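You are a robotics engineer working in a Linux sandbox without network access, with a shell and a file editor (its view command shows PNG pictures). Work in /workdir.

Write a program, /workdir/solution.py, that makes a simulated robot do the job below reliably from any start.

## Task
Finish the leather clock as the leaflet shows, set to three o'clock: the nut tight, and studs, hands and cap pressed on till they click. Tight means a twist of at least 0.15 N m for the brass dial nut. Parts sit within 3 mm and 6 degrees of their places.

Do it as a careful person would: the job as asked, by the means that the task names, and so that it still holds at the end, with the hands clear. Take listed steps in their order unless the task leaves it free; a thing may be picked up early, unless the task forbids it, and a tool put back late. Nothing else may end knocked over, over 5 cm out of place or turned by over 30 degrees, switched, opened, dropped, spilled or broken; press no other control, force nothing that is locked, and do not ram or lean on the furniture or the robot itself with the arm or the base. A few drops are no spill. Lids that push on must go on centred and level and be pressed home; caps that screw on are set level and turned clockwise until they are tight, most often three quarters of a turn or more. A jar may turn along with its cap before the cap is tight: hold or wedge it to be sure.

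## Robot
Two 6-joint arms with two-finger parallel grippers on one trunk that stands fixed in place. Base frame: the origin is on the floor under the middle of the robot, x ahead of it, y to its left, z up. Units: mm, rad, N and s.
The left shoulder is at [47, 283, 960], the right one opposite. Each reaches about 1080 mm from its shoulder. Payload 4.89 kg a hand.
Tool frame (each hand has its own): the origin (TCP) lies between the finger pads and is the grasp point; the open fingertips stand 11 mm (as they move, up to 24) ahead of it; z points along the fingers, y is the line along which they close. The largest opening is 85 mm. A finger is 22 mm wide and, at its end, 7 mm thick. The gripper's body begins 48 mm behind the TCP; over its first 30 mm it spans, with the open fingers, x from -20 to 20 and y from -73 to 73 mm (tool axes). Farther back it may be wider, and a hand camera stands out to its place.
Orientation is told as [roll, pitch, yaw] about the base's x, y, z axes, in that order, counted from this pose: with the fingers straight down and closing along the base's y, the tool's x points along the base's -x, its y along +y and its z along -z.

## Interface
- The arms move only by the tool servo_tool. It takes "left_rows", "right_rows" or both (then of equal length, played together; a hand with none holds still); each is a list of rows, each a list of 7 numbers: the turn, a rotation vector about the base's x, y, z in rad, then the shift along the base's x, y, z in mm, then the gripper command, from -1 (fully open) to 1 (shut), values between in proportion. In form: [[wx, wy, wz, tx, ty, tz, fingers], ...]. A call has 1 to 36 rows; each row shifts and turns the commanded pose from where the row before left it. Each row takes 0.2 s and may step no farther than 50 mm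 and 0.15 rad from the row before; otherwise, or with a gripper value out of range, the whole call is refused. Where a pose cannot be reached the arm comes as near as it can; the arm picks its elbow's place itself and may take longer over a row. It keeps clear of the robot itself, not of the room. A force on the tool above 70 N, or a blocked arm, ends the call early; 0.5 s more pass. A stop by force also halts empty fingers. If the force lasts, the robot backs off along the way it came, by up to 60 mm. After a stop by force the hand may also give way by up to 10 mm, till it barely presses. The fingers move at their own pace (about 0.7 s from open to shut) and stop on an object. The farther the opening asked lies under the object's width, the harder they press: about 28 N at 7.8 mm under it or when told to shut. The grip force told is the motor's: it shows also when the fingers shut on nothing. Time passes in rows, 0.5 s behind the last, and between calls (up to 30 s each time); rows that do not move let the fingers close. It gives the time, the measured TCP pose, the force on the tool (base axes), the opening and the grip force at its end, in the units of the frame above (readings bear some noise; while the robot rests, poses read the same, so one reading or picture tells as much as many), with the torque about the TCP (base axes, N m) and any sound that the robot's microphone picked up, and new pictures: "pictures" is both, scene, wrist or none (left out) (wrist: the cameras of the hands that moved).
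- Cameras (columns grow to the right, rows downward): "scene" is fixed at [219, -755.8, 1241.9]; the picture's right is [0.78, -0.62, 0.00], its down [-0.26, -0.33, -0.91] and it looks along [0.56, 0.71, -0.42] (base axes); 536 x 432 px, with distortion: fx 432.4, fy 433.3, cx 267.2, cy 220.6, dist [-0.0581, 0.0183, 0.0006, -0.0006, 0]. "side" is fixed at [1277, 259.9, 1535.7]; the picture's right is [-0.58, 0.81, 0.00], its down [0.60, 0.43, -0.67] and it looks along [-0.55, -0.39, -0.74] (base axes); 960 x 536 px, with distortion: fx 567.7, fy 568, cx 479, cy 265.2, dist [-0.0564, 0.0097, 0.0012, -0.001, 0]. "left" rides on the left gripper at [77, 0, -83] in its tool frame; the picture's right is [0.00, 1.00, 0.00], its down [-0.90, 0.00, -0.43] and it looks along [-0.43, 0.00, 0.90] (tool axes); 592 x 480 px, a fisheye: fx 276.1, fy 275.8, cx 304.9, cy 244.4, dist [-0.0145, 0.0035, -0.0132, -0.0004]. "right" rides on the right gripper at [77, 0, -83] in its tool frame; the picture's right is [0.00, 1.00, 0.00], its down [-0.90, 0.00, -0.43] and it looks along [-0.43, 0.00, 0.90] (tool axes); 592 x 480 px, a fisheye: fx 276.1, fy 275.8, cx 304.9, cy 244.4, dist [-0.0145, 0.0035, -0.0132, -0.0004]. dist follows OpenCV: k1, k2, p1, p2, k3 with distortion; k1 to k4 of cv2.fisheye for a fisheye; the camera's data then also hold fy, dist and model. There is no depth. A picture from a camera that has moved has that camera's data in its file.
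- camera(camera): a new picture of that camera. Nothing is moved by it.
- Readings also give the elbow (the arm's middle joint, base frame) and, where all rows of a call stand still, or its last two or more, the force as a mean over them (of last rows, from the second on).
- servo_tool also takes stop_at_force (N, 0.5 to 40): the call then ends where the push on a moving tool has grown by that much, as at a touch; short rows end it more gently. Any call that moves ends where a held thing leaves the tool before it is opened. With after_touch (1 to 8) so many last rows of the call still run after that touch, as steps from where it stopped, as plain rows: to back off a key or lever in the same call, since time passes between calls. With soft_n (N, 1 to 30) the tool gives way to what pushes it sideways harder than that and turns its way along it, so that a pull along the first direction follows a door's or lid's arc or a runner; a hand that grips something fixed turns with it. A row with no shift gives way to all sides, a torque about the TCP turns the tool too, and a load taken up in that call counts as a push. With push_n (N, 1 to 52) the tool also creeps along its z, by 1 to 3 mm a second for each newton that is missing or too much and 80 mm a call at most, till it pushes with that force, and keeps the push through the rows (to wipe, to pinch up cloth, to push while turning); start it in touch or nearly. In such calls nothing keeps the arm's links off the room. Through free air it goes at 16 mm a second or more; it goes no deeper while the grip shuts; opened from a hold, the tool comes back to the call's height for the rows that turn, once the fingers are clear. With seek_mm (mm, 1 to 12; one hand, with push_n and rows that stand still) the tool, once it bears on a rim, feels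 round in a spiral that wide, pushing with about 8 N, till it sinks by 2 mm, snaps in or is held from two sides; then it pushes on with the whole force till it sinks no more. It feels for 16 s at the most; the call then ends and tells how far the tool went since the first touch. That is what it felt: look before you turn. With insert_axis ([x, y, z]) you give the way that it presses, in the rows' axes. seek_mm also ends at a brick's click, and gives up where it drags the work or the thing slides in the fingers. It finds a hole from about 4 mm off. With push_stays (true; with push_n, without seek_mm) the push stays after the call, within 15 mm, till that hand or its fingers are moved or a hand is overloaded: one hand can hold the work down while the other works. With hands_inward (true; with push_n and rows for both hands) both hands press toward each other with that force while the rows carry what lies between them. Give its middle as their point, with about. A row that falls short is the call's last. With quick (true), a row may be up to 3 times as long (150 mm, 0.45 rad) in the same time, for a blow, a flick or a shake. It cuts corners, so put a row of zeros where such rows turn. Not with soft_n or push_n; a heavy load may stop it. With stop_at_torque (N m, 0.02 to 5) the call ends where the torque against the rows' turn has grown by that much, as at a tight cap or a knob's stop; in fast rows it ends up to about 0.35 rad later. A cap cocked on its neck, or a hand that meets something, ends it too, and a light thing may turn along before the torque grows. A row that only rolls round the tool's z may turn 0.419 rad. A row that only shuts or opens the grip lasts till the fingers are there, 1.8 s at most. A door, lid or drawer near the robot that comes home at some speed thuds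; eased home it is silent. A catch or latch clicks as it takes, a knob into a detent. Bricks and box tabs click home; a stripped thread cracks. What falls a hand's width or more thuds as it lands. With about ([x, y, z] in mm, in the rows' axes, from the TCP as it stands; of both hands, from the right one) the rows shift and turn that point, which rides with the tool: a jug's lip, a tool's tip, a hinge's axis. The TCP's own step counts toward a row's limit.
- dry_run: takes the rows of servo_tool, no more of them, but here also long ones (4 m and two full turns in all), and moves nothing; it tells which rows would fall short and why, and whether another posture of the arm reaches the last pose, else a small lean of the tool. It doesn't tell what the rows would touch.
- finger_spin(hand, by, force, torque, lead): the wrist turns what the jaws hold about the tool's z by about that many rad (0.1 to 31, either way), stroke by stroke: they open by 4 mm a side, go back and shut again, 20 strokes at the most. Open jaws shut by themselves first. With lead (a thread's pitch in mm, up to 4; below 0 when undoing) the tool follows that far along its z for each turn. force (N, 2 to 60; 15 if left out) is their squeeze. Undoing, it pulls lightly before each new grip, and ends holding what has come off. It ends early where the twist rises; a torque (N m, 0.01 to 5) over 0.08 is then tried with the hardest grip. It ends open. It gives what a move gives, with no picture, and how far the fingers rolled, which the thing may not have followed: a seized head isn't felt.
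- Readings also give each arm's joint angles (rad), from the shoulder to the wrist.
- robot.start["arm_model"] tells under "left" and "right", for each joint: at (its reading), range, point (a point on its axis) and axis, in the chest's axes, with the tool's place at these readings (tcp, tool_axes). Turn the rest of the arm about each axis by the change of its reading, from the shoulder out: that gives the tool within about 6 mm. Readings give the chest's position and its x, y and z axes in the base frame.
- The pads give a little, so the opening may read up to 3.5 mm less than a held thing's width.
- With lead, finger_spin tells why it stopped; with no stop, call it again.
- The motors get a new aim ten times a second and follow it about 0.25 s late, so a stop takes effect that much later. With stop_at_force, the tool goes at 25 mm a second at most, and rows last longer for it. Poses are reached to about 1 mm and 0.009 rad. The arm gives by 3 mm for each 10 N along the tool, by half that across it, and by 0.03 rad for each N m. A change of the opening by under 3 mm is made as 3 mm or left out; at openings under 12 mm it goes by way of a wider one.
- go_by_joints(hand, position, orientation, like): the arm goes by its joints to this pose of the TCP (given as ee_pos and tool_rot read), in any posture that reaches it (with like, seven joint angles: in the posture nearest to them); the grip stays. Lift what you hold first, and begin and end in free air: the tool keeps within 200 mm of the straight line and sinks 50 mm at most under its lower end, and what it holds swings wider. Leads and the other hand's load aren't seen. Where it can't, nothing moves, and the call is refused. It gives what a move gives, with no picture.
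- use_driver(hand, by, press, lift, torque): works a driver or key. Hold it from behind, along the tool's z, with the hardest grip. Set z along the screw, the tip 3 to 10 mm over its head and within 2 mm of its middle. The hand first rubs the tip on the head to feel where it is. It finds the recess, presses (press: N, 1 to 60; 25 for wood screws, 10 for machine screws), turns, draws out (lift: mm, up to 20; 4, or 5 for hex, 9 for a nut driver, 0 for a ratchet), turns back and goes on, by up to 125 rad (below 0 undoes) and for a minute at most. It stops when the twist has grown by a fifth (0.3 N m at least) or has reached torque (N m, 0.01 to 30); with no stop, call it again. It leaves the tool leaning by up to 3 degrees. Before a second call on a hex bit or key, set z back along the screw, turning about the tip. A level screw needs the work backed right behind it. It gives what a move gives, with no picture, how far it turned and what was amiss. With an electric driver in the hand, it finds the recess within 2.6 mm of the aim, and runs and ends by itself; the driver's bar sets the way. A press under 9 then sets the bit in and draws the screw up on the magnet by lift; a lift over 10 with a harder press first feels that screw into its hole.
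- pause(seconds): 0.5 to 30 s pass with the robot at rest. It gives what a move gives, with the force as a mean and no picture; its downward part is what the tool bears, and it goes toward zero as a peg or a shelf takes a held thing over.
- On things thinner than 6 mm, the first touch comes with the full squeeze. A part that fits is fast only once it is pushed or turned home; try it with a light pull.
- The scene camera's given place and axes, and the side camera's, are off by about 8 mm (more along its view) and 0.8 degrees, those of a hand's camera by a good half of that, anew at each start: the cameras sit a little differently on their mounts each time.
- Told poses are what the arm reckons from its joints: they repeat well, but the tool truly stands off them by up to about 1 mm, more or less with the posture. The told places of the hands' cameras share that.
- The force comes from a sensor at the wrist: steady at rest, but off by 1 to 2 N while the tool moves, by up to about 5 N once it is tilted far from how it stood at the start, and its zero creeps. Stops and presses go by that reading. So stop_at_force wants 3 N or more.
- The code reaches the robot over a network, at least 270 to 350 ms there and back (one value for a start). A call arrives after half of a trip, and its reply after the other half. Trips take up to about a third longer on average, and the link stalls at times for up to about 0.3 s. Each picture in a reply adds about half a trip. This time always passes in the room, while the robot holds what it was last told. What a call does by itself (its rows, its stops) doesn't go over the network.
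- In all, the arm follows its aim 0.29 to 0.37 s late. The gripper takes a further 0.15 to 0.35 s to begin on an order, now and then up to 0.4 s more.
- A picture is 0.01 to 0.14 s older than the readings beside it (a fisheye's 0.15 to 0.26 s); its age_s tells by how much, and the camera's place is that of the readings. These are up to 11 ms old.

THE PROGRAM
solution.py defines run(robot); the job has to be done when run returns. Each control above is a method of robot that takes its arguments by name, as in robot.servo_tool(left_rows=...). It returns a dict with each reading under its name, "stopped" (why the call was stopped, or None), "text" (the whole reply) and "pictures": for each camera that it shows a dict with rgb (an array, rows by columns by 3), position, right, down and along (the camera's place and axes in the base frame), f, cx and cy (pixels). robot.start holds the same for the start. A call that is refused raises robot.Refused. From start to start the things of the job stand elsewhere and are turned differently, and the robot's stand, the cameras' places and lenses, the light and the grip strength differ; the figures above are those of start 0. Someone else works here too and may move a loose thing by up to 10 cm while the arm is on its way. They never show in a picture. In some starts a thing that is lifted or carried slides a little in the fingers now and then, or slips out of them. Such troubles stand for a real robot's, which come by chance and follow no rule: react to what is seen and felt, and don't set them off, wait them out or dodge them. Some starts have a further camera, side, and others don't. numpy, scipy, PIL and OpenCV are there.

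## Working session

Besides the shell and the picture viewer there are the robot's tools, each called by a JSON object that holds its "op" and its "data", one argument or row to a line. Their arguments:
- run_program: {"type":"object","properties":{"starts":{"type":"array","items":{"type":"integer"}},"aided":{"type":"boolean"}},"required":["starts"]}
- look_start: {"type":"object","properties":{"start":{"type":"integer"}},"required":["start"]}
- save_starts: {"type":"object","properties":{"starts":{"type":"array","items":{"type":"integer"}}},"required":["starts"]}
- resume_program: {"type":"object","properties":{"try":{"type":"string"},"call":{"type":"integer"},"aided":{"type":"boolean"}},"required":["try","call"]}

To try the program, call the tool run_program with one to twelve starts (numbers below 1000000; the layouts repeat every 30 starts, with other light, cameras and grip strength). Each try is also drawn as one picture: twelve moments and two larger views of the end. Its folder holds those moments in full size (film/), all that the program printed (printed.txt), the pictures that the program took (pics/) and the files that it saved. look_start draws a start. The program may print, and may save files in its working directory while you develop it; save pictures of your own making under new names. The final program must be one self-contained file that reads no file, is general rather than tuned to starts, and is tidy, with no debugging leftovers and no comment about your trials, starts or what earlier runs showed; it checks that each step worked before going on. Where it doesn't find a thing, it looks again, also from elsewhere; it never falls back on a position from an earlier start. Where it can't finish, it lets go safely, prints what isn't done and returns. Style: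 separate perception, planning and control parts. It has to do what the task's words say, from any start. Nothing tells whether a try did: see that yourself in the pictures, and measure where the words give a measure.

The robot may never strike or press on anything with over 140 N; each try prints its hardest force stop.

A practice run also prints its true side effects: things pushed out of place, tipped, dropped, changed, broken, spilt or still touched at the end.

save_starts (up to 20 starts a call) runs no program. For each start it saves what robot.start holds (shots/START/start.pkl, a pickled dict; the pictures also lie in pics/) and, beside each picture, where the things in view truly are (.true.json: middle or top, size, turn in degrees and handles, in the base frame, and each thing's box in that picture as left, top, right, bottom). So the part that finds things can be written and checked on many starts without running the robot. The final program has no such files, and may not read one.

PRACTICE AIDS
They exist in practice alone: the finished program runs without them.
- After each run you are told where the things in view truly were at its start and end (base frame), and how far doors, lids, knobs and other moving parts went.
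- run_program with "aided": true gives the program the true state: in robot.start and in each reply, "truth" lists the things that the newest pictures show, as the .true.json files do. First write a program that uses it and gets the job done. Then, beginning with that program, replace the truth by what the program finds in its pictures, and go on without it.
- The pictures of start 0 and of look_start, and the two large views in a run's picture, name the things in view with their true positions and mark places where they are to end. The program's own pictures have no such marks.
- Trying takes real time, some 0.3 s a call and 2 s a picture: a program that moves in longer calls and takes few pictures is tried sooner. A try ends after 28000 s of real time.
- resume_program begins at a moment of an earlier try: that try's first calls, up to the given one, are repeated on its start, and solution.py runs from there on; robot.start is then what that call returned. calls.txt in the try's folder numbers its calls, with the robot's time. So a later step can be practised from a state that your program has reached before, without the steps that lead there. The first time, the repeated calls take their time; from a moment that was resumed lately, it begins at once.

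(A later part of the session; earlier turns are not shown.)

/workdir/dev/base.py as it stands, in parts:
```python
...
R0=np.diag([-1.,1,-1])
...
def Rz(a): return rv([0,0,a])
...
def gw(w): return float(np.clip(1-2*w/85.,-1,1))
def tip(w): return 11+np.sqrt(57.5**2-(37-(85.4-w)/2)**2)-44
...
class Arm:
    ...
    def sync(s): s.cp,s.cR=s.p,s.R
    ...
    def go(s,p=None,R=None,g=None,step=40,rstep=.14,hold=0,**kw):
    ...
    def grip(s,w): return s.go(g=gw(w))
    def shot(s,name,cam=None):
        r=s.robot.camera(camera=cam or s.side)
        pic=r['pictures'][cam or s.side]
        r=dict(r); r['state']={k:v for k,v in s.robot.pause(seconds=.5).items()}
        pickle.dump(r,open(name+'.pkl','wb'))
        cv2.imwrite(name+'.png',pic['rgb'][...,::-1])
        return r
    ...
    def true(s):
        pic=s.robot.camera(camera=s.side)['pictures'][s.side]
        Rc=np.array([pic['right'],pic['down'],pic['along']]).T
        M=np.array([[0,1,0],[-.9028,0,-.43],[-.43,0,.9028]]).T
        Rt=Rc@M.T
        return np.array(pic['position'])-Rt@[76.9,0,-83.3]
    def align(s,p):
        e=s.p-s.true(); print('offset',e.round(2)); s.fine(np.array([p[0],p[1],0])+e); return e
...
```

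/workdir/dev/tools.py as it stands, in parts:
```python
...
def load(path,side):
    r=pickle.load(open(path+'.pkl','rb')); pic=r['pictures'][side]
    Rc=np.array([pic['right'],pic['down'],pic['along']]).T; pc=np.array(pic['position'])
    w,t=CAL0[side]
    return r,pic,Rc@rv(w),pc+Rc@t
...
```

```bash
cd /workdir; ls; ls dev runs; cat dev/base.py; cat dev/e7.py
```

```text
dev
pics
runs
shots
solution.py
start0
v
dev:
base.py
cal0.py
cal1.py
e1.py
e2.py
e3.py
e4.py
e5.py
e6.py
e7.py
tools.py

runs:
003_start0
004_start0
005_start0
006_start0
007_start0
008_start0
009_start0
import time, pickle
import numpy as np, cv2
from scipy.spatial.transform import Rotation as Rot
R0=np.diag([-1.,1,-1])
def rv(v): return Rot.from_rotvec(v).as_matrix()
def Rz(a): return rv([0,0,a])
def Ry(a): return rv([0,a,0])
def Rx(a): return rv([a,0,0])
def gw(w): return float(np.clip(1-2*w/85.,-1,1))
def tip(w): return 11+np.sqrt(57.5**2-(37-(85.4-w)/2)**2)-44
def frame(z,x):
    z=np.array(z,float); z/=np.linalg.norm(z); x=np.array(x,float); x=x-z*(x@z); x/=np.linalg.norm(x)
    return np.c_[x,np.cross(z,x),z]
class Arm:
    def __init__(s,robot,side):
        s.robot,s.side=robot,side; s.r=robot.start; s.g=gw(s.r[side+'_width']) if abs(s.r[side+'_grip_force'])<5 else 1.; s.sync(); s.f0=np.zeros(3)
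    def sync(s): s.cp,s.cR=s.p,s.R
    @property
    def p(s): return np.array(s.r[s.side+'_ee_pos'],float)
    @property
    def R(s): return Rot.from_euler('xyz',s.r[s.side+'_tool_rot']).as_matrix()@R0
    def show(s,tag=''):
        print(s.side,tag,np.round(s.cp,1),'->',s.p,'rot err %.4f'%np.linalg.norm(Rot.from_matrix(s.cR@s.R.T).as_rotvec()),'F',s.r[s.side+'_force'],'M',s.r[s.side+'_moment'],'w',s.r[s.side+'_width'],s.r[s.side+'_grip_force'],s.r['stopped'],'t',s.r['time_s'],{k:v for k,v in s.r.items() if not k.startswith(('left_','right_','chest','truth','pictures','text','time_s','stopped','arm_model','left j','right j'))})
    def go(s,p=None,R=None,g=None,step=40,rstep=.14,hold=0,**kw):
        R=s.cR if R is None else R; p=s.cp if p is None else np.array(p,float)
        if g is not None: s.g=g
        d=p-s.cp; w=Rot.from_matrix(R@s.cR.T).as_rotvec()
        n=int(max(1,np.ceil(np.linalg.norm(d)/step),np.ceil(np.linalg.norm(w)/rstep)))
        rows=[list(w/n)+list(d/n)+[s.g]]*n+[[0]*6+[s.g]]*hold
        s.cp,s.cR=p,R
        while rows:
            s.r=s.robot.servo_tool(**{s.side+'_rows':[[float(x) for x in r] for r in rows[:36]]},**kw); rows=rows[36:]
            s.show('go')
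            if s.r['stopped']: s.sync(); break
        if not kw and np.linalg.norm(np.array(s.r[s.side+'_force'])-s.f0)<2: s.cp=s.cp+.4*(s.p-s.cp)
        return s.r
    def grip(s,w): return s.go(g=gw(w))
    def shot(s,name,cam=None):
        r=s.robot.camera(camera=cam or s.side)
        pic=r['pictures'][cam or s.side]
        r=dict(r); r['state']={k:v for k,v in s.robot.pause(seconds=.5).items()}
        pickle.dump(r,open(name+'.pkl','wb'))
        cv2.imwrite(name+'.png',pic['rgb'][...,::-1])
        return r
    def fine(s,p,tol=.3):
        p=np.array(p,float)
        for i in range(5):
            e=p-s.p
            if np.linalg.norm(e[:2])<tol: break
            s.go(s.cp+e*[1,1,0],hold=1)
    def true(s):
        pic=s.robot.camera(camera=s.side)['pictures'][s.side]
        Rc=np.array([pic['right'],pic['down'],pic['along']]).T
        M=np.array([[0,1,0],[-.9028,0,-.43],[-.43,0,.9028]]).T
        Rt=Rc@M.T
        return np.array(pic['position'])-Rt@[76.9,0,-83.3]
    def align(s,p):
        e=s.p-s.true(); print('offset',e.round(2)); s.fine(np.array([p[0],p[1],0])+e); return e
    def still(s,n=2,**kw):
        s.r=s.robot.servo_tool(**{s.side+'_rows':[[0.]*6+[s.g]]*n},**kw); s.sync(); s.show('still'); print('   ',[l for l in s.r['text'].split('\n') if not l.startswith(('left','right','chest'))])
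def run(robot):
    R=Arm(robot,'right'); L=Arm(robot,'left')
    c=np.array([790.1,-97.5,773.5])
    R.go([500,-500,1000],R0)
    def pick(A,p,yaw,w0,z,w):
        Rm=Rz(np.radians(yaw))@R0
        A.go([*p,860],Rm,gw(w0)); A.go([*p,z+tip(w)],step=15,hold=1); A.align(p); A.grip(0); A.shot('g%d'%w); A.go([*p,860])
    def down(A,zmin,fmax):
        f0=A.r[A.side+'_force'][2]
        while A.cp[2]>zmin:
            A.go(A.cp+[0,0,-1.5],hold=2,pictures='none')
            if A.r[A.side+'_force'][2]-f0>fmax: break
    pick(L,[692.2,244.2],0,68,745.5,54)
    L.go([c[0],c[1],860],R0); L.go([c[0],c[1],c[2]+43+2+tip(54)],hold=1); L.align(c); L.shot('ros_above')
    L.go([c[0],c[1],c[2]+19+2+tip(54)],step=4,stop_at_force=4)
    down(L,c[2]+tip(54)-4,6); L.shot('ros_in'); L.grip(66); L.go([c[0],c[1],860])
    pick(L,[781,261.3],0,40,746.5,27)
    L.go([c[0],c[1],860],R0); L.go([c[0],c[1],c[2]+43+3+tip(27)],hold=1); L.align(c); L.shot('nut_above')
    L.go([c[0],c[1],c[2]+19+3+tip(27)],step=4,stop_at_force=4)
    down(L,c[2]+8+tip(27)-4,6); L.shot('nut_in')
    for i in range(3):
        L.r=robot.finger_spin(hand='left',by=12,force=30,torque=.25,lead=1.0); L.sync(); L.show('spin'); print(L.r['text'])
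        L.shot('spin%d'%i)
```

```bash
cd /workdir; cat dev/tools.py; cat dev/cal0.py; cat dev/cal1.py; cat runs/009_start0/calls.txt | tail -30
```

```text
import pickle,sys,numpy as np,cv2
sys.path.insert(0,'/workdir/dev')
from base import *
CAL0={'right':(np.radians([-0.4,0.01,0.07]),np.array([2.42,3.5,-3.6])),'left':(np.radians([-0.06,0.28,0.38]),np.array([-2.86,1.06,6.6]))}
def load(path,side):
    r=pickle.load(open(path+'.pkl','rb')); pic=r['pictures'][side]
    Rc=np.array([pic['right'],pic['down'],pic['along']]).T; pc=np.array(pic['position'])
    w,t=CAL0[side]
    return r,pic,Rc@rv(w),pc+Rc@t
def proj(pic,Rc,pc,X):
    c=(X-pc)@Rc
    r=np.hypot(c[...,0],c[...,1])+1e-9; th=np.arctan2(r,c[...,2]); d=pic['dist']
    td=th*(1+d[0]*th**2+d[1]*th**4+d[2]*th**6+d[3]*th**8)
    return c[...,:2]*(td/r)[...,None]*[pic['f'],pic['fy']]+[pic['cx'],pic['cy']]
def rect(path,side,o,u,v,ur,vr,s,grid=10,gamma=1):
    r,pic,Rc,pc=load(path,side)
    a=np.arange(ur[0],ur[1],1/s); b=np.arange(vr[0],vr[1],1/s)
    X=np.array(o)+a[None,:,None]*np.array(u)+b[:,None,None]*np.array(v)
    uv=proj(pic,Rc,pc,X).astype(np.float32)
    im=cv2.remap(np.ascontiguousarray(pic['rgb'][...,::-1]),uv[...,0],uv[...,1],cv2.INTER_CUBIC)
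    im=(255*(im/255.)**gamma).astype(np.uint8)
    if grid:
      ov=im.copy()
      for x in np.arange(np.ceil(ur[0]/grid)*grid,ur[1],grid):
        i=int(round((x-ur[0])*s)); cv2.line(ov,(i,0),(i,im.shape[0]),(255,255,0),1); cv2.putText(im,'%d'%x,(i+1,10),0,.35,(0,255,255),1)
      for x in np.arange(np.ceil(vr[0]/grid)*grid,vr[1],grid):
        i=int(round((x-vr[0])*s)); cv2.line(ov,(0,i),(im.shape[1],i),(255,255,0),1); cv2.putText(im,'%d'%x,(0,i-1),0,.35,(0,255,255),1)
      im=cv2.addWeighted(im,.8,ov,.2,0)
    return im
def tool(path,side):
    st=pickle.load(open(path+'.pkl','rb'))['state']
    return Rot.from_euler('xyz',st[side+'_tool_rot']).as_matrix()@R0,np.array(st[side+'_ee_pos'])
import pickle,glob,sys,numpy as np,cv2
from scipy.optimize import least_squares
from scipy.spatial.transform import Rotation as Rot
sys.path.insert(0,'dev')
from base import *
def proj(pic,Rc,pc,X,k=None):
    c=(X-pc)@Rc
    r=np.hypot(c[:,0],c[:,1]); th=np.arctan2(r,c[:,2]); d=pic['dist']
    td=th*(1+d[0]*th**2+d[1]*th**4+d[2]*th**6+d[3]*th**8)
    f=np.array([pic['f'],pic['fy']]); cc=np.array([pic['cx'],pic['cy']])
    if k is not None: f=f*(1+k[0]); cc=cc+k[1:3]; td=td*(1+k[3]*th**2)
    return c[:,:2]*(td/r)[:,None]*f+cc
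def blobs(rgb):
    g=rgb[...,0].astype(np.float32)
    bg=cv2.morphologyEx(cv2.GaussianBlur(g,(0,0),.8),cv2.MORPH_CLOSE,cv2.getStructuringElement(cv2.MORPH_ELLIPSE,(21,21)))
    d=1-g/np.maximum(bg,1)
    m=((d>.55)&(bg>70)).astype(np.uint8)
    n,lab,st,cen=cv2.connectedComponentsWithStats(m)
    out=[]
    for i in range(1,n):
        if 5<st[i,4]<250 and st[i,4]>.55*st[i,2]*st[i,3]:
            mm=cv2.dilate((lab==i).astype(np.uint8),np.ones((3,3)))>0
            w=np.clip(d[mm]-.2,0,.55); y,x=np.nonzero(mm)
            out.append([(w*x).sum()/w.sum(),(w*y).sum()/w.sum(),w.sum()/.55])
    return np.array(out)
for side in ('right','left'):
    obs=[]
    for k in range(15):
        pic=pickle.load(open(f'runs/004_start0/cal_{side}_{k}.pkl','rb'))['pictures'][side]
        r=pickle.load(open(f'runs/004_start0/cal_{side}_{k}_r.pkl','rb'))
        Rc=np.array([pic['right'],pic['down'],pic['along']]).T; pc=np.array(pic['position'])
        Rt=Rot.from_euler('xyz',r[side+'_tool_rot']).as_matrix()@R0; pt=np.array(r[side+'_ee_pos'])
        if k<4: print(np.round(Rt.T@(pc-pt),2),np.round(Rt.T@Rc[:,2],4))
        obs.append((pic,Rc,pc,blobs(pic['rgb'])))
    def holes(x): a=x[9]+np.arange(12)*np.pi/6; return np.c_[x[6]+x[10]*np.cos(a),x[7]+x[10]*np.sin(a),np.full(12,x[8])]
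    x=np.r_[np.zeros(6),790,-98,774,0,90,0,0,0,0]
    for it,(gate,intr) in enumerate([(20,0),(6,0),(3,0),(3,1)]):
        M=[]
        for pic,Rc,pc,b in obs:
            uv=proj(pic,Rc@rv(x[:3]),pc+Rc@x[3:6],holes(x))
            D=np.linalg.norm(uv[:,None]-b[None,:,:2],axis=2); j=D.argmin(1); ok=D.min(1)<gate
            M.append((np.nonzero(ok)[0],b[j[ok],:2]))
        def res(x): return np.concatenate([(proj(pic,Rc@rv(x[:3]),pc+Rc@x[3:6],holes(x)[i],x[11:] if intr else None)-u).ravel() for (pic,Rc,pc,b),(i,u) in zip(obs,M)])
        s=least_squares(res,x,loss='soft_l1'); x=s.x
        print(side,len(s.fun)//2,'rms',s.fun.std().round(3),np.round(np.degrees(x[:3]),2),np.round(x[3:9],2),np.degrees(x[9]).round(2),x[10].round(2),x[11:].round(4))
        if it==2:
          for (pic,Rc,pc,b),(i,u) in zip(obs,M):
            def r2(y): 
                z=x.copy(); z[6:10]+=y
                return (proj(pic,Rc@rv(x[:3]),pc+Rc@x[3:6],holes(z)[i])-u).ravel()
            s2=least_squares(r2,np.zeros(4)); print('   ',len(i),s2.x[:3].round(2),np.degrees(s2.x[3]).round(2),s2.fun.std().round(2))
exec(open('dev/cal0.py').read().split("for side in")[0])
for side in ('right',):
    obs=[]
    fs=[f'runs/004_start0/cal_{side}_{k}.pkl' for k in range(15)]+[f'runs/007_start0/wide{k}.pkl' for k in range(7)]+['runs/003_start0/dial_a.pkl','runs/003_start0/dial_b.pkl']
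    for f in fs:
        r=pickle.load(open(f,'rb')); pic=r['pictures'][side]
        Rc=np.array([pic['right'],pic['down'],pic['along']]).T; pc=np.array(pic['position'])
        if 'state' in r:
            r=r['state'];Rt=Rot.from_euler('xyz',r[side+'_tool_rot']).as_matrix()@R0; pt=np.array(r[side+'_ee_pos'])
            print(np.round(Rt.T@(pc-pt),2),np.round(Rt.T@Rc[:,2],4),np.round(Rt.T@Rc[:,0],4),np.round(pc-pt,2))
        obs.append((pic,Rc,pc,blobs(pic['rgb'])))
    def holes(x): a=x[9]+np.arange(12)*np.pi/6; return np.c_[x[6]+x[10]*np.cos(a),x[7]+x[10]*np.sin(a),np.full(12,x[8])]
    x=np.r_[np.zeros(6),790,-98,774,0,86,0,0,0,0]
    for it,(gate,intr) in enumerate([(12,0),(6,0),(3,0),(3,1)]):
        M=[]
        for pic,Rc,pc,b in obs:
            uv=proj(pic,Rc@rv(x[:3]),pc+Rc@x[3:6],holes(x))
            D=np.linalg.norm(uv[:,None]-b[None,:,:2],axis=2); j=D.argmin(1); ok=D.min(1)<gate
            M.append((np.nonzero(ok)[0],b[j[ok],:2]))
        def res(x): return np.concatenate([(proj(pic,Rc@rv(x[:3]),pc+Rc@x[3:6],holes(x)[i],x[11:] if intr else None)-u).ravel() for (pic,Rc,pc,b),(i,u) in zip(obs,M)])
        s=least_squares(res,x,loss='soft_l1'); x=s.x
        print(side,len(s.fun)//2,'rms',s.fun.std().round(3),np.round(np.degrees(x[:3]),2),np.round(x[3:9],2),np.degrees(x[9]).round(2),x[10].round(2),x[11:].round(4))
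        if it==2:
          for (pic,Rc,pc,b),(i,u) in list(zip(obs,M))[15:]:
            def r2(y): 
                z=x.copy(); z[6:10]+=y
                return (proj(pic,Rc@rv(x[:3]),pc+Rc@x[3:6],holes(z)[i])-u).ravel()
            s2=least_squares(r2,np.zeros(4)); print('   ',len(i),s2.x[:3].round(2),np.degrees(s2.x[3]).round(2),s2.fun.std().round(2))
52 80.8 s servo_tool
53 83.7 s servo_tool
54 85.1 s servo_tool
55 85.6 s camera
56 87.2 s servo_tool
57 88.6 s servo_tool
58 90.1 s servo_tool
59 91.5 s servo_tool
60 92.8 s servo_tool
61 93.2 s camera
62 94.8 s pause
63 97.0 s servo_tool
64 98.7 s servo_tool
65 100.3 s servo_tool
66 102.0 s servo_tool
67 103.6 s servo_tool
68 105.2 s servo_tool
69 106.8 s servo_tool
70 108.4 s servo_tool
71 108.7 s camera
72 110.2 s pause
73 154.6 s finger_spin
74 154.9 s camera
75 156.4 s pause
76 211.0 s finger_spin
77 211.3 s camera
78 212.8 s pause
79 268.4 s finger_spin
80 268.8 s camera
81 270.3 s pause
```

```bash
cd /workdir; cat > dev/e8.py <<'EOF'
def brief(r):
    return [l for l in r['text'].split('\n') if not l.startswith(('left_j','right','chest','left_e','left_t'))]
def run(robot):
    L=Arm(robot,'left')
    for i in range(3):
        L.r=robot.finger_spin(hand='left',by=8,force=30,torque=.25,lead=1.0); L.sync(); print(L.p,brief(L.r))
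        print([ (t['name'],t.get('middle'),t.get('turn')) for t in L.r.get('truth',[]) if 'nut' in t['name'] or 'dial' in t['name'] or 'rose' in t['name']])
        if L.r['stopped']: break
    L.shot('spinx')
EOF
cat dev/base.py dev/e8.py > solution.py; grep -n "spin" runs/009_start0/printed.txt | cut -c1-600; tail -40 runs/009_start0/printed.txt | cut -c1-400; python -c "
import json;d=json.load(open('shots/0/pics/000_scene.true.json'));print(json.dumps(d)[:1500])"
```

```text
61:left spin [789.8 -97.7 811.9] -> [789.8 -97.7 811.9] rot err 0.0000 F [0.1, -0.5, 0.1] M [0.07, 0.01, 0.01] w 40.5 0.1 None t 154.6 {'fingers rolled': 12.008, 'strokes': 5}
85:left spin [790.1 -97.4 810.1] -> [790.1 -97.4 810.1] rot err 0.0000 F [-0.1, 0.3, 0.4] M [-0.05, -0.01, 0.0] w 40.5 0.1 None t 211.0 {'fingers rolled': 12.008, 'strokes': 5}
109:left spin [789.7 -97.6 807.8] -> [789.7 -97.6 807.8] rot err 0.0000 F [-0.2, -0.3, -0.7] M [0.04, -0.03, 0.01] w 39.1 0.0 None t 268.4 {'fingers rolled': 12.008, 'strokes': 5}
left_grip_force: 0.1
left_joint angles: [0.461, 1.201, 0.0, 0.529, 1.731, 1.553, -1.531]
left_elbow: [412.0, 237.1, 1114.0]
right_ee_pos: [499.9, -499.9, 999.6]
right_tool_rot: [0.0, 0.0, 0.0]
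right_force: [0.5, 0.4, 0.4]
right_mean force: [0.34, 0.35, 0.38]
right_moment: [-0.05, 0.05, -0.01]
right_width: 85.3
right_grip_force: 0.1
right_joint angles: [-0.485, -0.093, 0.0, 2.033, 1.941, 1.571, -0.485]
right_elbow: [29.0, -395.9, 1382.9]
chest position: [0.1, 0.0, 959.9]
chest axes: [[1.0, 0.0, 0.0], [0.0, 1.0, 0.0], [0.0, 0.0, 1.0]]
fingers rolled: 12.008
strokes: 5
left spin [789.7 -97.6 807.8] -> [789.7 -97.6 807.8] rot err 0.0000 F [-0.2, -0.3, -0.7] M [0.04, -0.03, 0.01] w 39.1 0.0 None t 268.4 {'fingers rolled': 12.008, 'strokes': 5}
time_s: 268.4
left_ee_pos: [789.7, -97.6, 807.8]
left_tool_rot: [-0.009, -0.011, -1.427]
left_force: [-0.2, -0.3, -0.7]
left_mean force: [0.09, -0.3, -0.54]
left_moment: [0.04, -0.03, 0.01]
left_width: 39.1
left_grip_force: 0.0
left_joint angles: [0.463, 1.206, 0.0, 0.524, 1.73, 1.557, -0.965]
left_elbow: [412.1, 237.0, 1112.0]
right_ee_pos: [499.9, -499.9, 999.6]
right_tool_rot: [0.0, 0.0, 0.0]
right_force: [0.5, 0.9, 0.5]
right_mean force: [0.41, 0.52, 0.53]
right_moment: [-0.12, 0.05, -0.01]
right_width: 85.3
right_grip_force: 0.0
right_joint angles: [-0.485, -0.093, 0.0, 2.033, 1.941, 1.571, -0.485]
right_elbow: [29.0, -395.9, 1382.9]
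chest position: [0.1, 0.0, 959.9]
chest axes: [[1.0, 0.0, 0.0], [0.0, 1.0, 0.0], [0.0, 0.0, 1.0]]
fingers rolled: 12.008
strokes: 5
{"time_s": 0.0, "things": [{"name": "leather clock dial", "centre": [801.0, -98.0, 778.0], "size": [230.0, 252.0, 69.0], "yaw": -90.0, "tilt": 0, "foot_top_z": [744.0, 813.0], "box": [239, 225, 342, 284]}, {"name": "leather rosette", "centre": [692.0, 244.0, 748.0], "size": [54.0, 54.0, 8.0], "yaw": 179.0, "tilt": 0, "foot_top_z": [744.0, 752.0], "box": [170, 214, 190, 225]}, {"name": "turquoise stud", "centre": [653.0, 173.0, 755.0], "size": [22.0, 22.0, 22.0], "yaw": 97.0, "tilt": 0, "foot_top_z": [744.0, 765.0], "box": [175, 225, 183, 233]}, {"name": "round silver stud", "centre": [791.0, 99.0, 752.0], "size": [16.0, 16.0, 20.0], "yaw": 110.0, "tilt": 90, "foot_top_z": [743.0, 761.0], "box": [237, 222, 244, 229]}, {"name": "round silver stud", "centre": [639.0, -250.0, 752.0], "size": [16.0, 16.0, 20.0], "yaw": 169.0, "tilt": 90, "foot_top_z": [743.0, 761.0], "box": [277, 307, 287, 317]}, {"name": "black pyramid stud", "centre": [828.0, -242.0, 753.0], "size": [18.0, 18.0, 21.0], "yaw": -85.0, "tilt": 90, "foot_top_z": [744.0, 762.0], "box": [344, 268, 353, 280]}, {"name": "round silver stud", "centre": [812.0, 46.0, 752.0], "size": [16.0, 16.0, 20.0], "yaw": -149.0, "tilt": 90, "foot_top_z": [743.0, 761.0]}, {"name": "round silver stud", "centre": [950.0, -449.0, 752.0], "size": [16.0, 16.0, 20.0], "yaw": 46.0, "tilt": 90, "foot_top_z": [743.0, 761.0], "box": [467, 293, 480, 302]}, {"name": "black pyramid stud", "centre": [653.0, 97.0, 754.0], "size": [18.0, 18.0, 21.0], 
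```

```bash
cd /workdir; sed -i "s/t.get('middle'),t.get('turn')/t.get('centre'),t.get('yaw')/" dev/e8.py; cat dev/base.py dev/e8.py > solution.py
```

```text
(no output)
```

{"op": "resume_program", "data": {
  "try": "runs/009_start0",
  "call": 81,
  "aided": true
}}

```text
start 0: the program ran to its end; ended at 299 s after 3 calls; force stops 0; side effects: none; picture: runs/010_start0/film.png
truly, at the start (base frame, mm): leather clock dial middle [801.0, -98.0, 778.0], turned -90.0 degrees; leather rosette middle [692.0, 244.0, 748.0], turned 179.0 degrees; turquoise stud middle [653.0, 173.0, 755.0], turned 97.0 degrees; round silver stud middle [791.0, 99.0, 752.0], turned 110.0 degrees; round silver stud middle [639.0, -250.0, 752.0], turned 169.0 degrees; black pyramid stud middle [828.0, -242.0, 753.0], turned -85.0 degrees; round silver stud middle [812.0, 46.0, 752.0], turned -149.0 degrees; round silver stud middle [950.0, -449.0, 752.0], turned 46.0 degrees; black pyramid stud middle [653.0, 97.0, 754.0], turned -60.0 degrees; round silver stud middle [810.0, -450.0, 752.0], turned 92.0 degrees; round silver stud middle [984.0, 82.0, 743.0], turned -67.0 degrees; black pyramid stud middle [750.0, -459.0, 754.0], turned 17.0 degrees; round silver stud middle [872.0, 246.0, 752.0], turned 72.0 degrees; round silver stud middle [903.0, -450.0, 752.0], turned -159.0 degrees; brass dial nut middle [781.0, 261.0, 748.0], turned 125.0 degrees; short hour hand middle [937.0, -258.0, 748.0], turned -70.0 degrees
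truly, at the end (base frame, mm): leather clock dial middle [801.0, -97.0, 778.0], turned -90.0 degrees; leather rosette middle [790.0, -97.0, 777.0], turned 179.0 degrees; turquoise stud middle [653.0, 173.0, 755.0], turned 97.0 degrees; round silver stud middle [791.0, 99.0, 752.0], turned 110.0 degrees; round silver stud middle [639.0, -250.0, 752.0], turned 169.0 degrees; black pyramid stud middle [828.0, -242.0, 753.0], turned -85.0 degrees; round silver stud middle [812.0, 46.0, 752.0], turned -149.0 degrees; round silver stud middle [950.0, -449.0, 752.0], turned 46.0 degrees; black pyramid stud middle [653.0, 97.0, 754.0], turned -60.0 degrees; round silver stud middle [810.0, -450.0, 752.0], turned 92.0 degrees; round silver stud middle [984.0, 82.0, 743.0], turned -67.0 degrees; black pyramid stud middle [750.0, -459.0, 754.0], turned 17.0 degrees; round silver stud middle [873.0, 246.0, 752.0], turned 72.0 degrees; round silver stud middle [903.0, -450.0, 752.0], turned -159.0 degrees; brass dial nut middle [790.0, -97.0, 785.0], turned 112.0 degrees; short hour hand middle [937.0, -259.0, 748.0], turned -70.0 degrees
[789.4 -97.3 807.4] ['time_s: 297.2', 'left_force: [0.3, 0.3, -0.1]', 'left_mean force: [0.19, -0.04, -0.07]', 'left_moment: [-0.03, 0.04, -0.01]', 'left_width: 39.4', 'left_grip_force: 0.1', 'fingers rolled: 1.763', 'strokes: 4', 'stopped: the twist at the wrist rose to the torque asked for']
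[('leather clock dial', [801.0, -97.0, 778.0], -90.0), ('leather rosette', [790.0, -97.0, 777.0], 179.0), ('brass dial nut', [790.0, -97.0, 785.0], 112.0)]
```

```bash
cd /workdir; sed -i "s/^    def show(s,tag=''):/    def show(s,tag=''):\n        if getattr(s,'quiet',0) and not s.r['stopped'] and not s.r.get('heard'): return/" dev/base.py; cat > dev/e9.py <<'EOF'
def run(robot):
    R=Arm(robot,'right'); L=Arm(robot,'left'); R.quiet=L.quiet=1
    c=np.array([790.1,-97.5,773.5])
    L.go(L.cp+[0,0,100]); L.go([500,450,1000],R0)
    def pick(A,p,yaw,w0,z,w):
        Rm=Rz(np.radians(yaw))@R0
        A.go([*p,860],Rm,gw(w0)); A.shot('pre%d'%w); A.go([*p,z+tip(w)],step=15,hold=1); A.align(p); A.grip(0); A.shot('g%d'%w); print('width',A.r[A.side+'_width']); A.go([*p,860])
    def down(A,zmin,fmax,st=1.5):
        f0=A.r[A.side+'_force'][2]
        while A.cp[2]>zmin:
            A.go(A.cp+[0,0,-st],hold=2,pictures='none')
            print(' z',A.p, 'F',A.r[A.side+'_force'],A.r.get('heard'))
            if A.r[A.side+'_force'][2]-f0>fmax or A.r.get('heard'): break
    pick(R,[928,-236],-70,30,745.5,17)
    R.go([c[0],c[1],860],Rz(-np.pi/2)@R0); R.go([c[0],c[1],c[2]+43+2+tip(17)],hold=1); R.align(c); R.shot('hour_above')
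    R.go([c[0],c[1],c[2]+28+2+tip(17)],step=4,stop_at_force=4,hold=1)
    down(R,c[2]+12+tip(17),20); R.shot('hour_in'); R.grip(30); R.go([c[0],c[1],860]); R.shot('hour_done')
EOF
cat dev/base.py dev/e9.py > solution.py
```

```text
(no output)
```

{"op": "resume_program", "data": {
  "try": "runs/010_start0",
  "call": 84,
  "aided": true
}}

```text
start 0: the program ran to its end; ended at 379 s after 52 calls; force stops 0; side effects: none; picture: runs/011_start0/film.png
truly, at the start (base frame, mm): leather clock dial middle [801.0, -98.0, 778.0], turned -90.0 degrees; leather rosette middle [692.0, 244.0, 748.0], turned 179.0 degrees; turquoise stud middle [653.0, 173.0, 755.0], turned 97.0 degrees; round silver stud middle [791.0, 99.0, 752.0], turned 110.0 degrees; round silver stud middle [639.0, -250.0, 752.0], turned 169.0 degrees; black pyramid stud middle [828.0, -242.0, 753.0], turned -85.0 degrees; round silver stud middle [812.0, 46.0, 752.0], turned -149.0 degrees; round silver stud middle [950.0, -449.0, 752.0], turned 46.0 degrees; black pyramid stud middle [653.0, 97.0, 754.0], turned -60.0 degrees; round silver stud middle [810.0, -450.0, 752.0], turned 92.0 degrees; round silver stud middle [984.0, 82.0, 743.0], turned -67.0 degrees; black pyramid stud middle [750.0, -459.0, 754.0], turned 17.0 degrees; round silver stud middle [872.0, 246.0, 752.0], turned 72.0 degrees; round silver stud middle [903.0, -450.0, 752.0], turned -159.0 degrees; brass dial nut middle [781.0, 261.0, 748.0], turned 125.0 degrees; short hour hand middle [937.0, -258.0, 748.0], turned -70.0 degrees
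truly, at the end (base frame, mm): leather clock dial middle [801.0, -98.0, 778.0], turned -90.0 degrees; leather rosette middle [790.0, -97.0, 777.0], turned 179.0 degrees; turquoise stud middle [653.0, 173.0, 755.0], turned 97.0 degrees; round silver stud middle [791.0, 99.0, 752.0], turned 110.0 degrees; round silver stud middle [639.0, -250.0, 752.0], turned 169.0 degrees; black pyramid stud middle [828.0, -242.0, 753.0], turned -85.0 degrees; round silver stud middle [812.0, 46.0, 752.0], turned -149.0 degrees; round silver stud middle [950.0, -449.0, 752.0], turned 46.0 degrees; black pyramid stud middle [653.0, 97.0, 754.0], turned -60.0 degrees; round silver stud middle [810.0, -450.0, 752.0], turned 92.0 degrees; round silver stud middle [984.0, 82.0, 743.0], turned -67.0 degrees; black pyramid stud middle [750.0, -459.0, 754.0], turned 17.0 degrees; round silver stud middle [873.0, 246.0, 752.0], turned 72.0 degrees; round silver stud middle [903.0, -450.0, 752.0], turned -159.0 degrees; brass dial nut middle [790.0, -98.0, 785.0], turned 112.0 degrees; short hour hand middle [790.0, -121.0, 796.0], turned -90.0 degrees
offset [-0.73  0.52  0.24]
width 17.3
offset [-0.96  0.95  0.53]
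right go [790.1 -97.5 827.9] -> [789.2 -96.9 838.1] rot err 0.0063 F [0.2, 1.5, 1.0] M [-0.07, -0.03, 0.0] w 17.3 28.1 stopped in row 4 (right hand): the force on the tool changed by as much as was asked; the commanded pose now lies on the row's line, as far along as the tool got t 340.3 {}
 z [789.3 -97.1 838.3] F [-0.6, 0.4, 4.1] None
 z [789.4 -96.7 834.7] F [0.2, 1.6, 0.4] None
 z [789.4 -96.6 833.9] F [0.2, 1.1, 0.8] None
 z [789.5 -96.6 833.4] F [-0.5, 0.6, 3.2] None
 z [789.6 -96.6 833.2] F [-0.8, -0.1, 6.9] None
 z [789.7 -96.8 833.1] F [0.1, 1.2, 8.7] None
 z [789.7 -96.8 833.1] F [-0.4, 1.5, 10.5] None
 z [789.8 -96.8 832.5] F [-1.1, 0.8, 12.8] None
 z [789.  -95.9 825.1] F [0.6, 3.6, 1.4] None
 z [789.2 -95.9 824.2] F [0.5, 4.2, 3.6] None
 z [789.5 -95.7 823.7] F [0.3, 3.6, 4.0] None
 z [789.5 -95.3 821.2] F [0.4, 3.8, 2.2] None
 z [789.5 -95.3 820.7] F [0.1, 3.6, 3.6] None
 z [789.6 -95.6 818.9] F [0.0, 4.1, 3.0] None
 z [789.2 -95.5 817.4] F [1.6, 5.6, 3.6] None
 z [789.3 -95.5 817. ] F [0.0, 3.6, 5.9] None
 z [789.4 -95.6 817. ] F [-1.0, 3.5, 7.8] None
 z [789.6 -95.6 816.9] F [-1.7, 3.0, 11.6] None
 z [789.4 -95.7 816.9] F [0.7, 3.2, 13.4] None
```

```bash
cd /workdir; python -c "
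import cv2,numpy as np
ims=[cv2.resize(cv2.imread('runs/011_start0/%s.png'%n)[130:400,170:440],None,fx=2,fy=2,interpolation=cv2.INTER_CUBIC) for n in ['pre17','g17','hour_above','hour_in','hour_done','hour_done']]
cv2.imwrite('v/a.png',np.vstack([np.hstack(ims[:3]),np.hstack(ims[3:])]))"; tail -25 runs/011_start0/calls.txt
```

```text
112 341.9 s servo_tool
113 343.5 s servo_tool
114 345.2 s servo_tool
115 346.8 s servo_tool
116 348.4 s servo_tool
117 350.1 s servo_tool
118 351.7 s servo_tool
119 353.3 s servo_tool
120 354.9 s servo_tool
121 356.6 s servo_tool
122 358.3 s servo_tool
123 359.9 s servo_tool
124 361.6 s servo_tool
125 363.2 s servo_tool
126 364.9 s servo_tool
127 366.4 s servo_tool
128 368.1 s servo_tool
129 369.8 s servo_tool
130 371.5 s servo_tool
131 371.9 s camera
132 373.4 s pause
133 375.5 s servo_tool
134 376.9 s servo_tool
135 377.2 s camera
136 378.7 s pause
```

View /workdir/v/a.png

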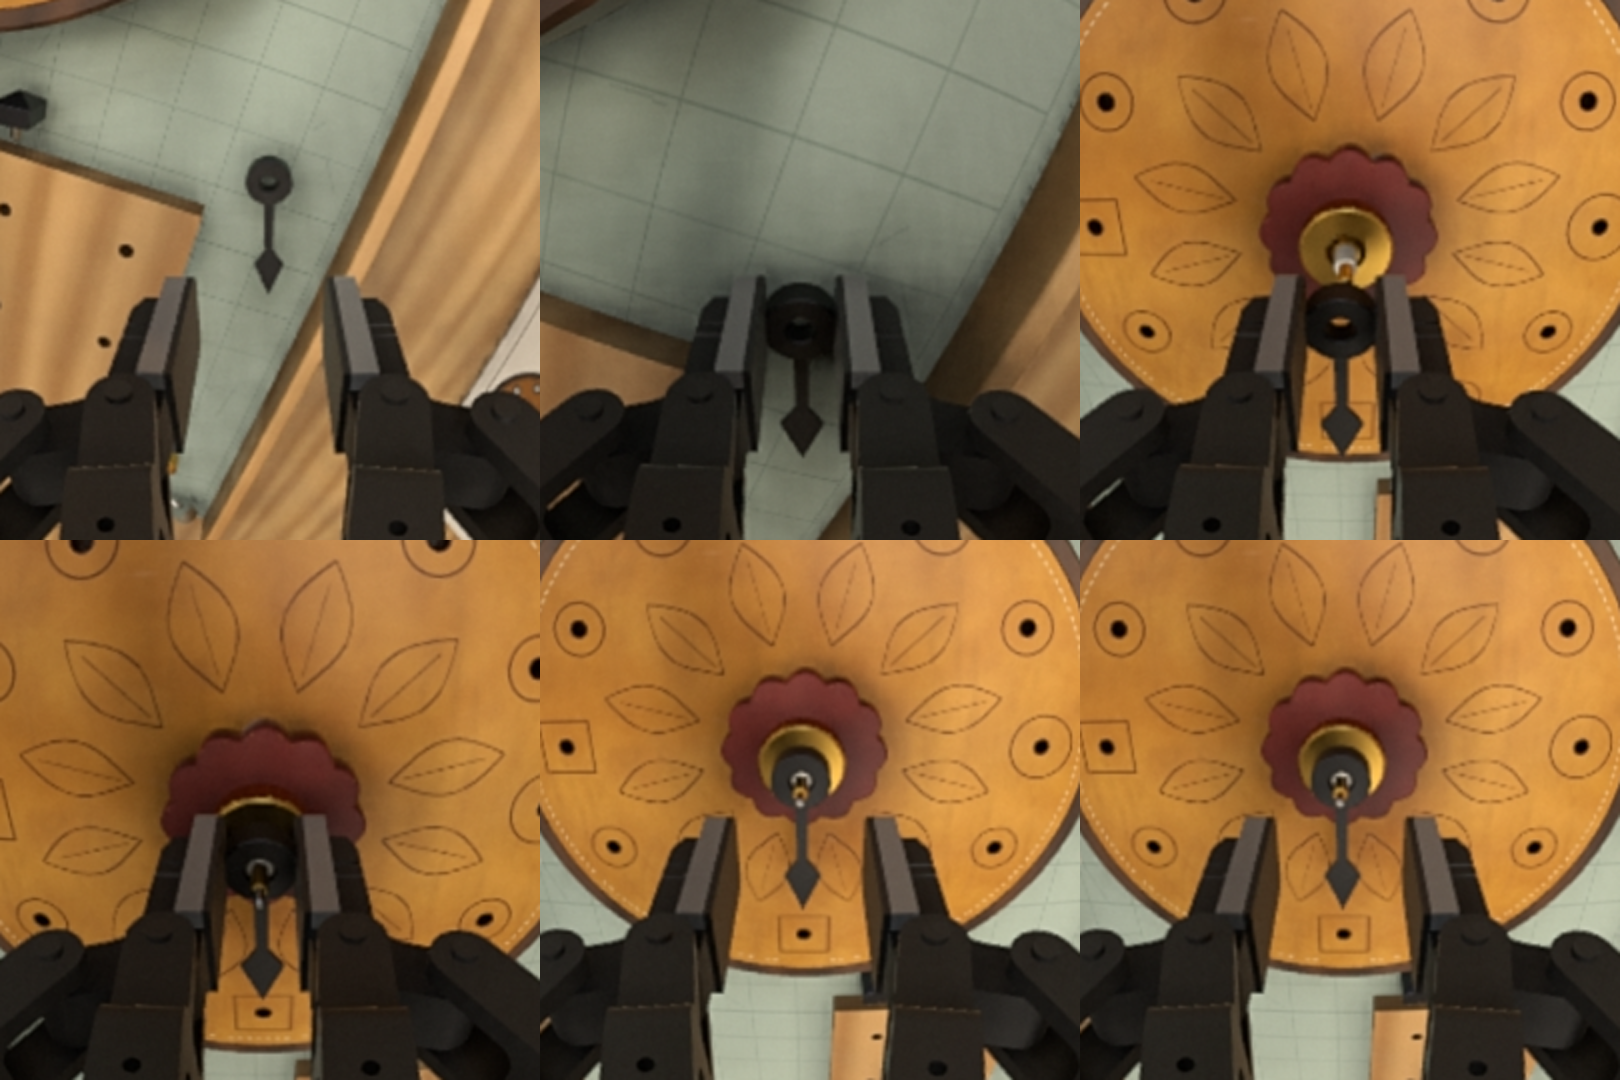

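```bash
cd /workdir; cat > dev/e10.py <<'EOF'
def run(robot):
    R=Arm(robot,'right'); L=Arm(robot,'left'); R.quiet=L.quiet=1
    c=np.array([790.1,-97.5,773.5])
    def pick(A,p,yaw,w0,z,w):
        Rm=Rz(np.radians(yaw))@R0
        A.go([*p,860],Rm,gw(w0)); A.shot('pre%d'%w); A.go([*p,z+tip(w)],step=15,hold=1); A.align(p); A.grip(0); A.shot('g%d'%w); print('width',A.r[A.side+'_width']); A.go([*p,860])
    def down(A,n,fmax,st=1.5):
        for i in range(n):
            A.r=robot.servo_tool(**{A.side+'_rows':[[0,0,0,0,0,-st,1],[0,0,0,0,0,0,1],[0,0,0,0,0,0,1]]})
            print(' z',A.p, 'F',A.r[A.side+'_force'],A.r.get('heard'))
            if A.r[A.side+'_force'][2]>fmax or A.r.get('heard'): break
        A.r=robot.servo_tool(**{A.side+'_rows':[[0,0,0,0,0,A.r[A.side+'_force'][2]/2.2,1],[0,0,0,0,0,0,1],[0,0,0,0,0,0,1]]}); A.sync(); print(' rel',A.p,A.r[A.side+'_force'])
    down(R,14,32); R.grip(30); R.go([c[0],c[1],860]); R.shot('hour_done')
    print([(t['name'],t['centre'],t['foot_top_z']) for t in robot.camera(camera='right')['truth'] if 'hand' in t['name']])
    R.go([665,-304,860],Rz(np.radians(-54.4))@R0); R.shot('min_look')
    R.go([900,-412,860],R0); R.shot('cap_look')
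EOF
cat dev/base.py dev/e10.py > solution.py
```

```text
(no output)
```

{"op": "resume_program", "data": {
  "try": "runs/011_start0",
  "call": 130,
  "aided": true
}}

```text
start 0: the program ran to its end; ended at 401 s after 20 calls; force stops 0; side effects: none; picture: runs/012_start0/film.png
truly, at the start (base frame, mm): leather clock dial middle [801.0, -98.0, 778.0], turned -90.0 degrees; leather rosette middle [692.0, 244.0, 748.0], turned 179.0 degrees; turquoise stud middle [653.0, 173.0, 755.0], turned 97.0 degrees; round silver stud middle [791.0, 99.0, 752.0], turned 110.0 degrees; round silver stud middle [639.0, -250.0, 752.0], turned 169.0 degrees; black pyramid stud middle [828.0, -242.0, 753.0], turned -85.0 degrees; round silver stud middle [812.0, 46.0, 752.0], turned -149.0 degrees; round silver stud middle [950.0, -449.0, 752.0], turned 46.0 degrees; black pyramid stud middle [653.0, 97.0, 754.0], turned -60.0 degrees; round silver stud middle [810.0, -450.0, 752.0], turned 92.0 degrees; round silver stud middle [984.0, 82.0, 743.0], turned -67.0 degrees; black pyramid stud middle [750.0, -459.0, 754.0], turned 17.0 degrees; round silver stud middle [872.0, 246.0, 752.0], turned 72.0 degrees; round silver stud middle [903.0, -450.0, 752.0], turned -159.0 degrees; brass dial nut middle [781.0, 261.0, 748.0], turned 125.0 degrees; short hour hand middle [937.0, -258.0, 748.0], turned -70.0 degrees
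truly, at the end (base frame, mm): leather clock dial middle [801.0, -98.0, 778.0], turned -90.0 degrees; leather rosette middle [791.0, -97.0, 777.0], turned 179.0 degrees; turquoise stud middle [653.0, 173.0, 755.0], turned 97.0 degrees; round silver stud middle [791.0, 99.0, 752.0], turned 110.0 degrees; round silver stud middle [639.0, -250.0, 752.0], turned 169.0 degrees; black pyramid stud middle [828.0, -242.0, 753.0], turned -85.0 degrees; round silver stud middle [812.0, 46.0, 752.0], turned -149.0 degrees; round silver stud middle [950.0, -449.0, 752.0], turned 46.0 degrees; black pyramid stud middle [653.0, 97.0, 754.0], turned -60.0 degrees; round silver stud middle [810.0, -450.0, 752.0], turned 92.0 degrees; round silver stud middle [984.0, 82.0, 743.0], turned -25.0 degrees; black pyramid stud middle [750.0, -459.0, 754.0], turned 17.0 degrees; round silver stud middle [873.0, 246.0, 752.0], turned 72.0 degrees; round silver stud middle [903.0, -450.0, 752.0], turned -159.0 degrees; brass dial nut middle [790.0, -98.0, 785.0], turned 112.0 degrees; short hour hand middle [790.0, -121.0, 796.0], turned -90.0 degrees
 z [789.8 -95.7 816.3] F [-2.8, 2.1, 16.1] None
 z [789.7 -95.5 815.5] F [-1.6, 0.9, 16.2] None
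 z [789.7 -95.6 814.6] F [-0.5, 2.6, 17.9] None
 z [789.8 -95.6 814.6] F [-2.4, 0.6, 21.5] None
 z [789.9 -95.6 814.6] F [-3.4, 0.7, 23.4] None
 z [789.9 -95.6 814.6] F [-2.0, 2.4, 26.8] None
 z [789.9 -95.7 814.6] F [-2.3, 2.2, 28.4] None
 z [790.  -95.7 814.6] F [-3.5, 1.9, 32.4] None
 rel [789.5 -95.9 814.7] [2.2, 4.1, 4.5]
[('short hour hand', [790.0, -121.0, 796.0], [792.0, 800.0])]
```

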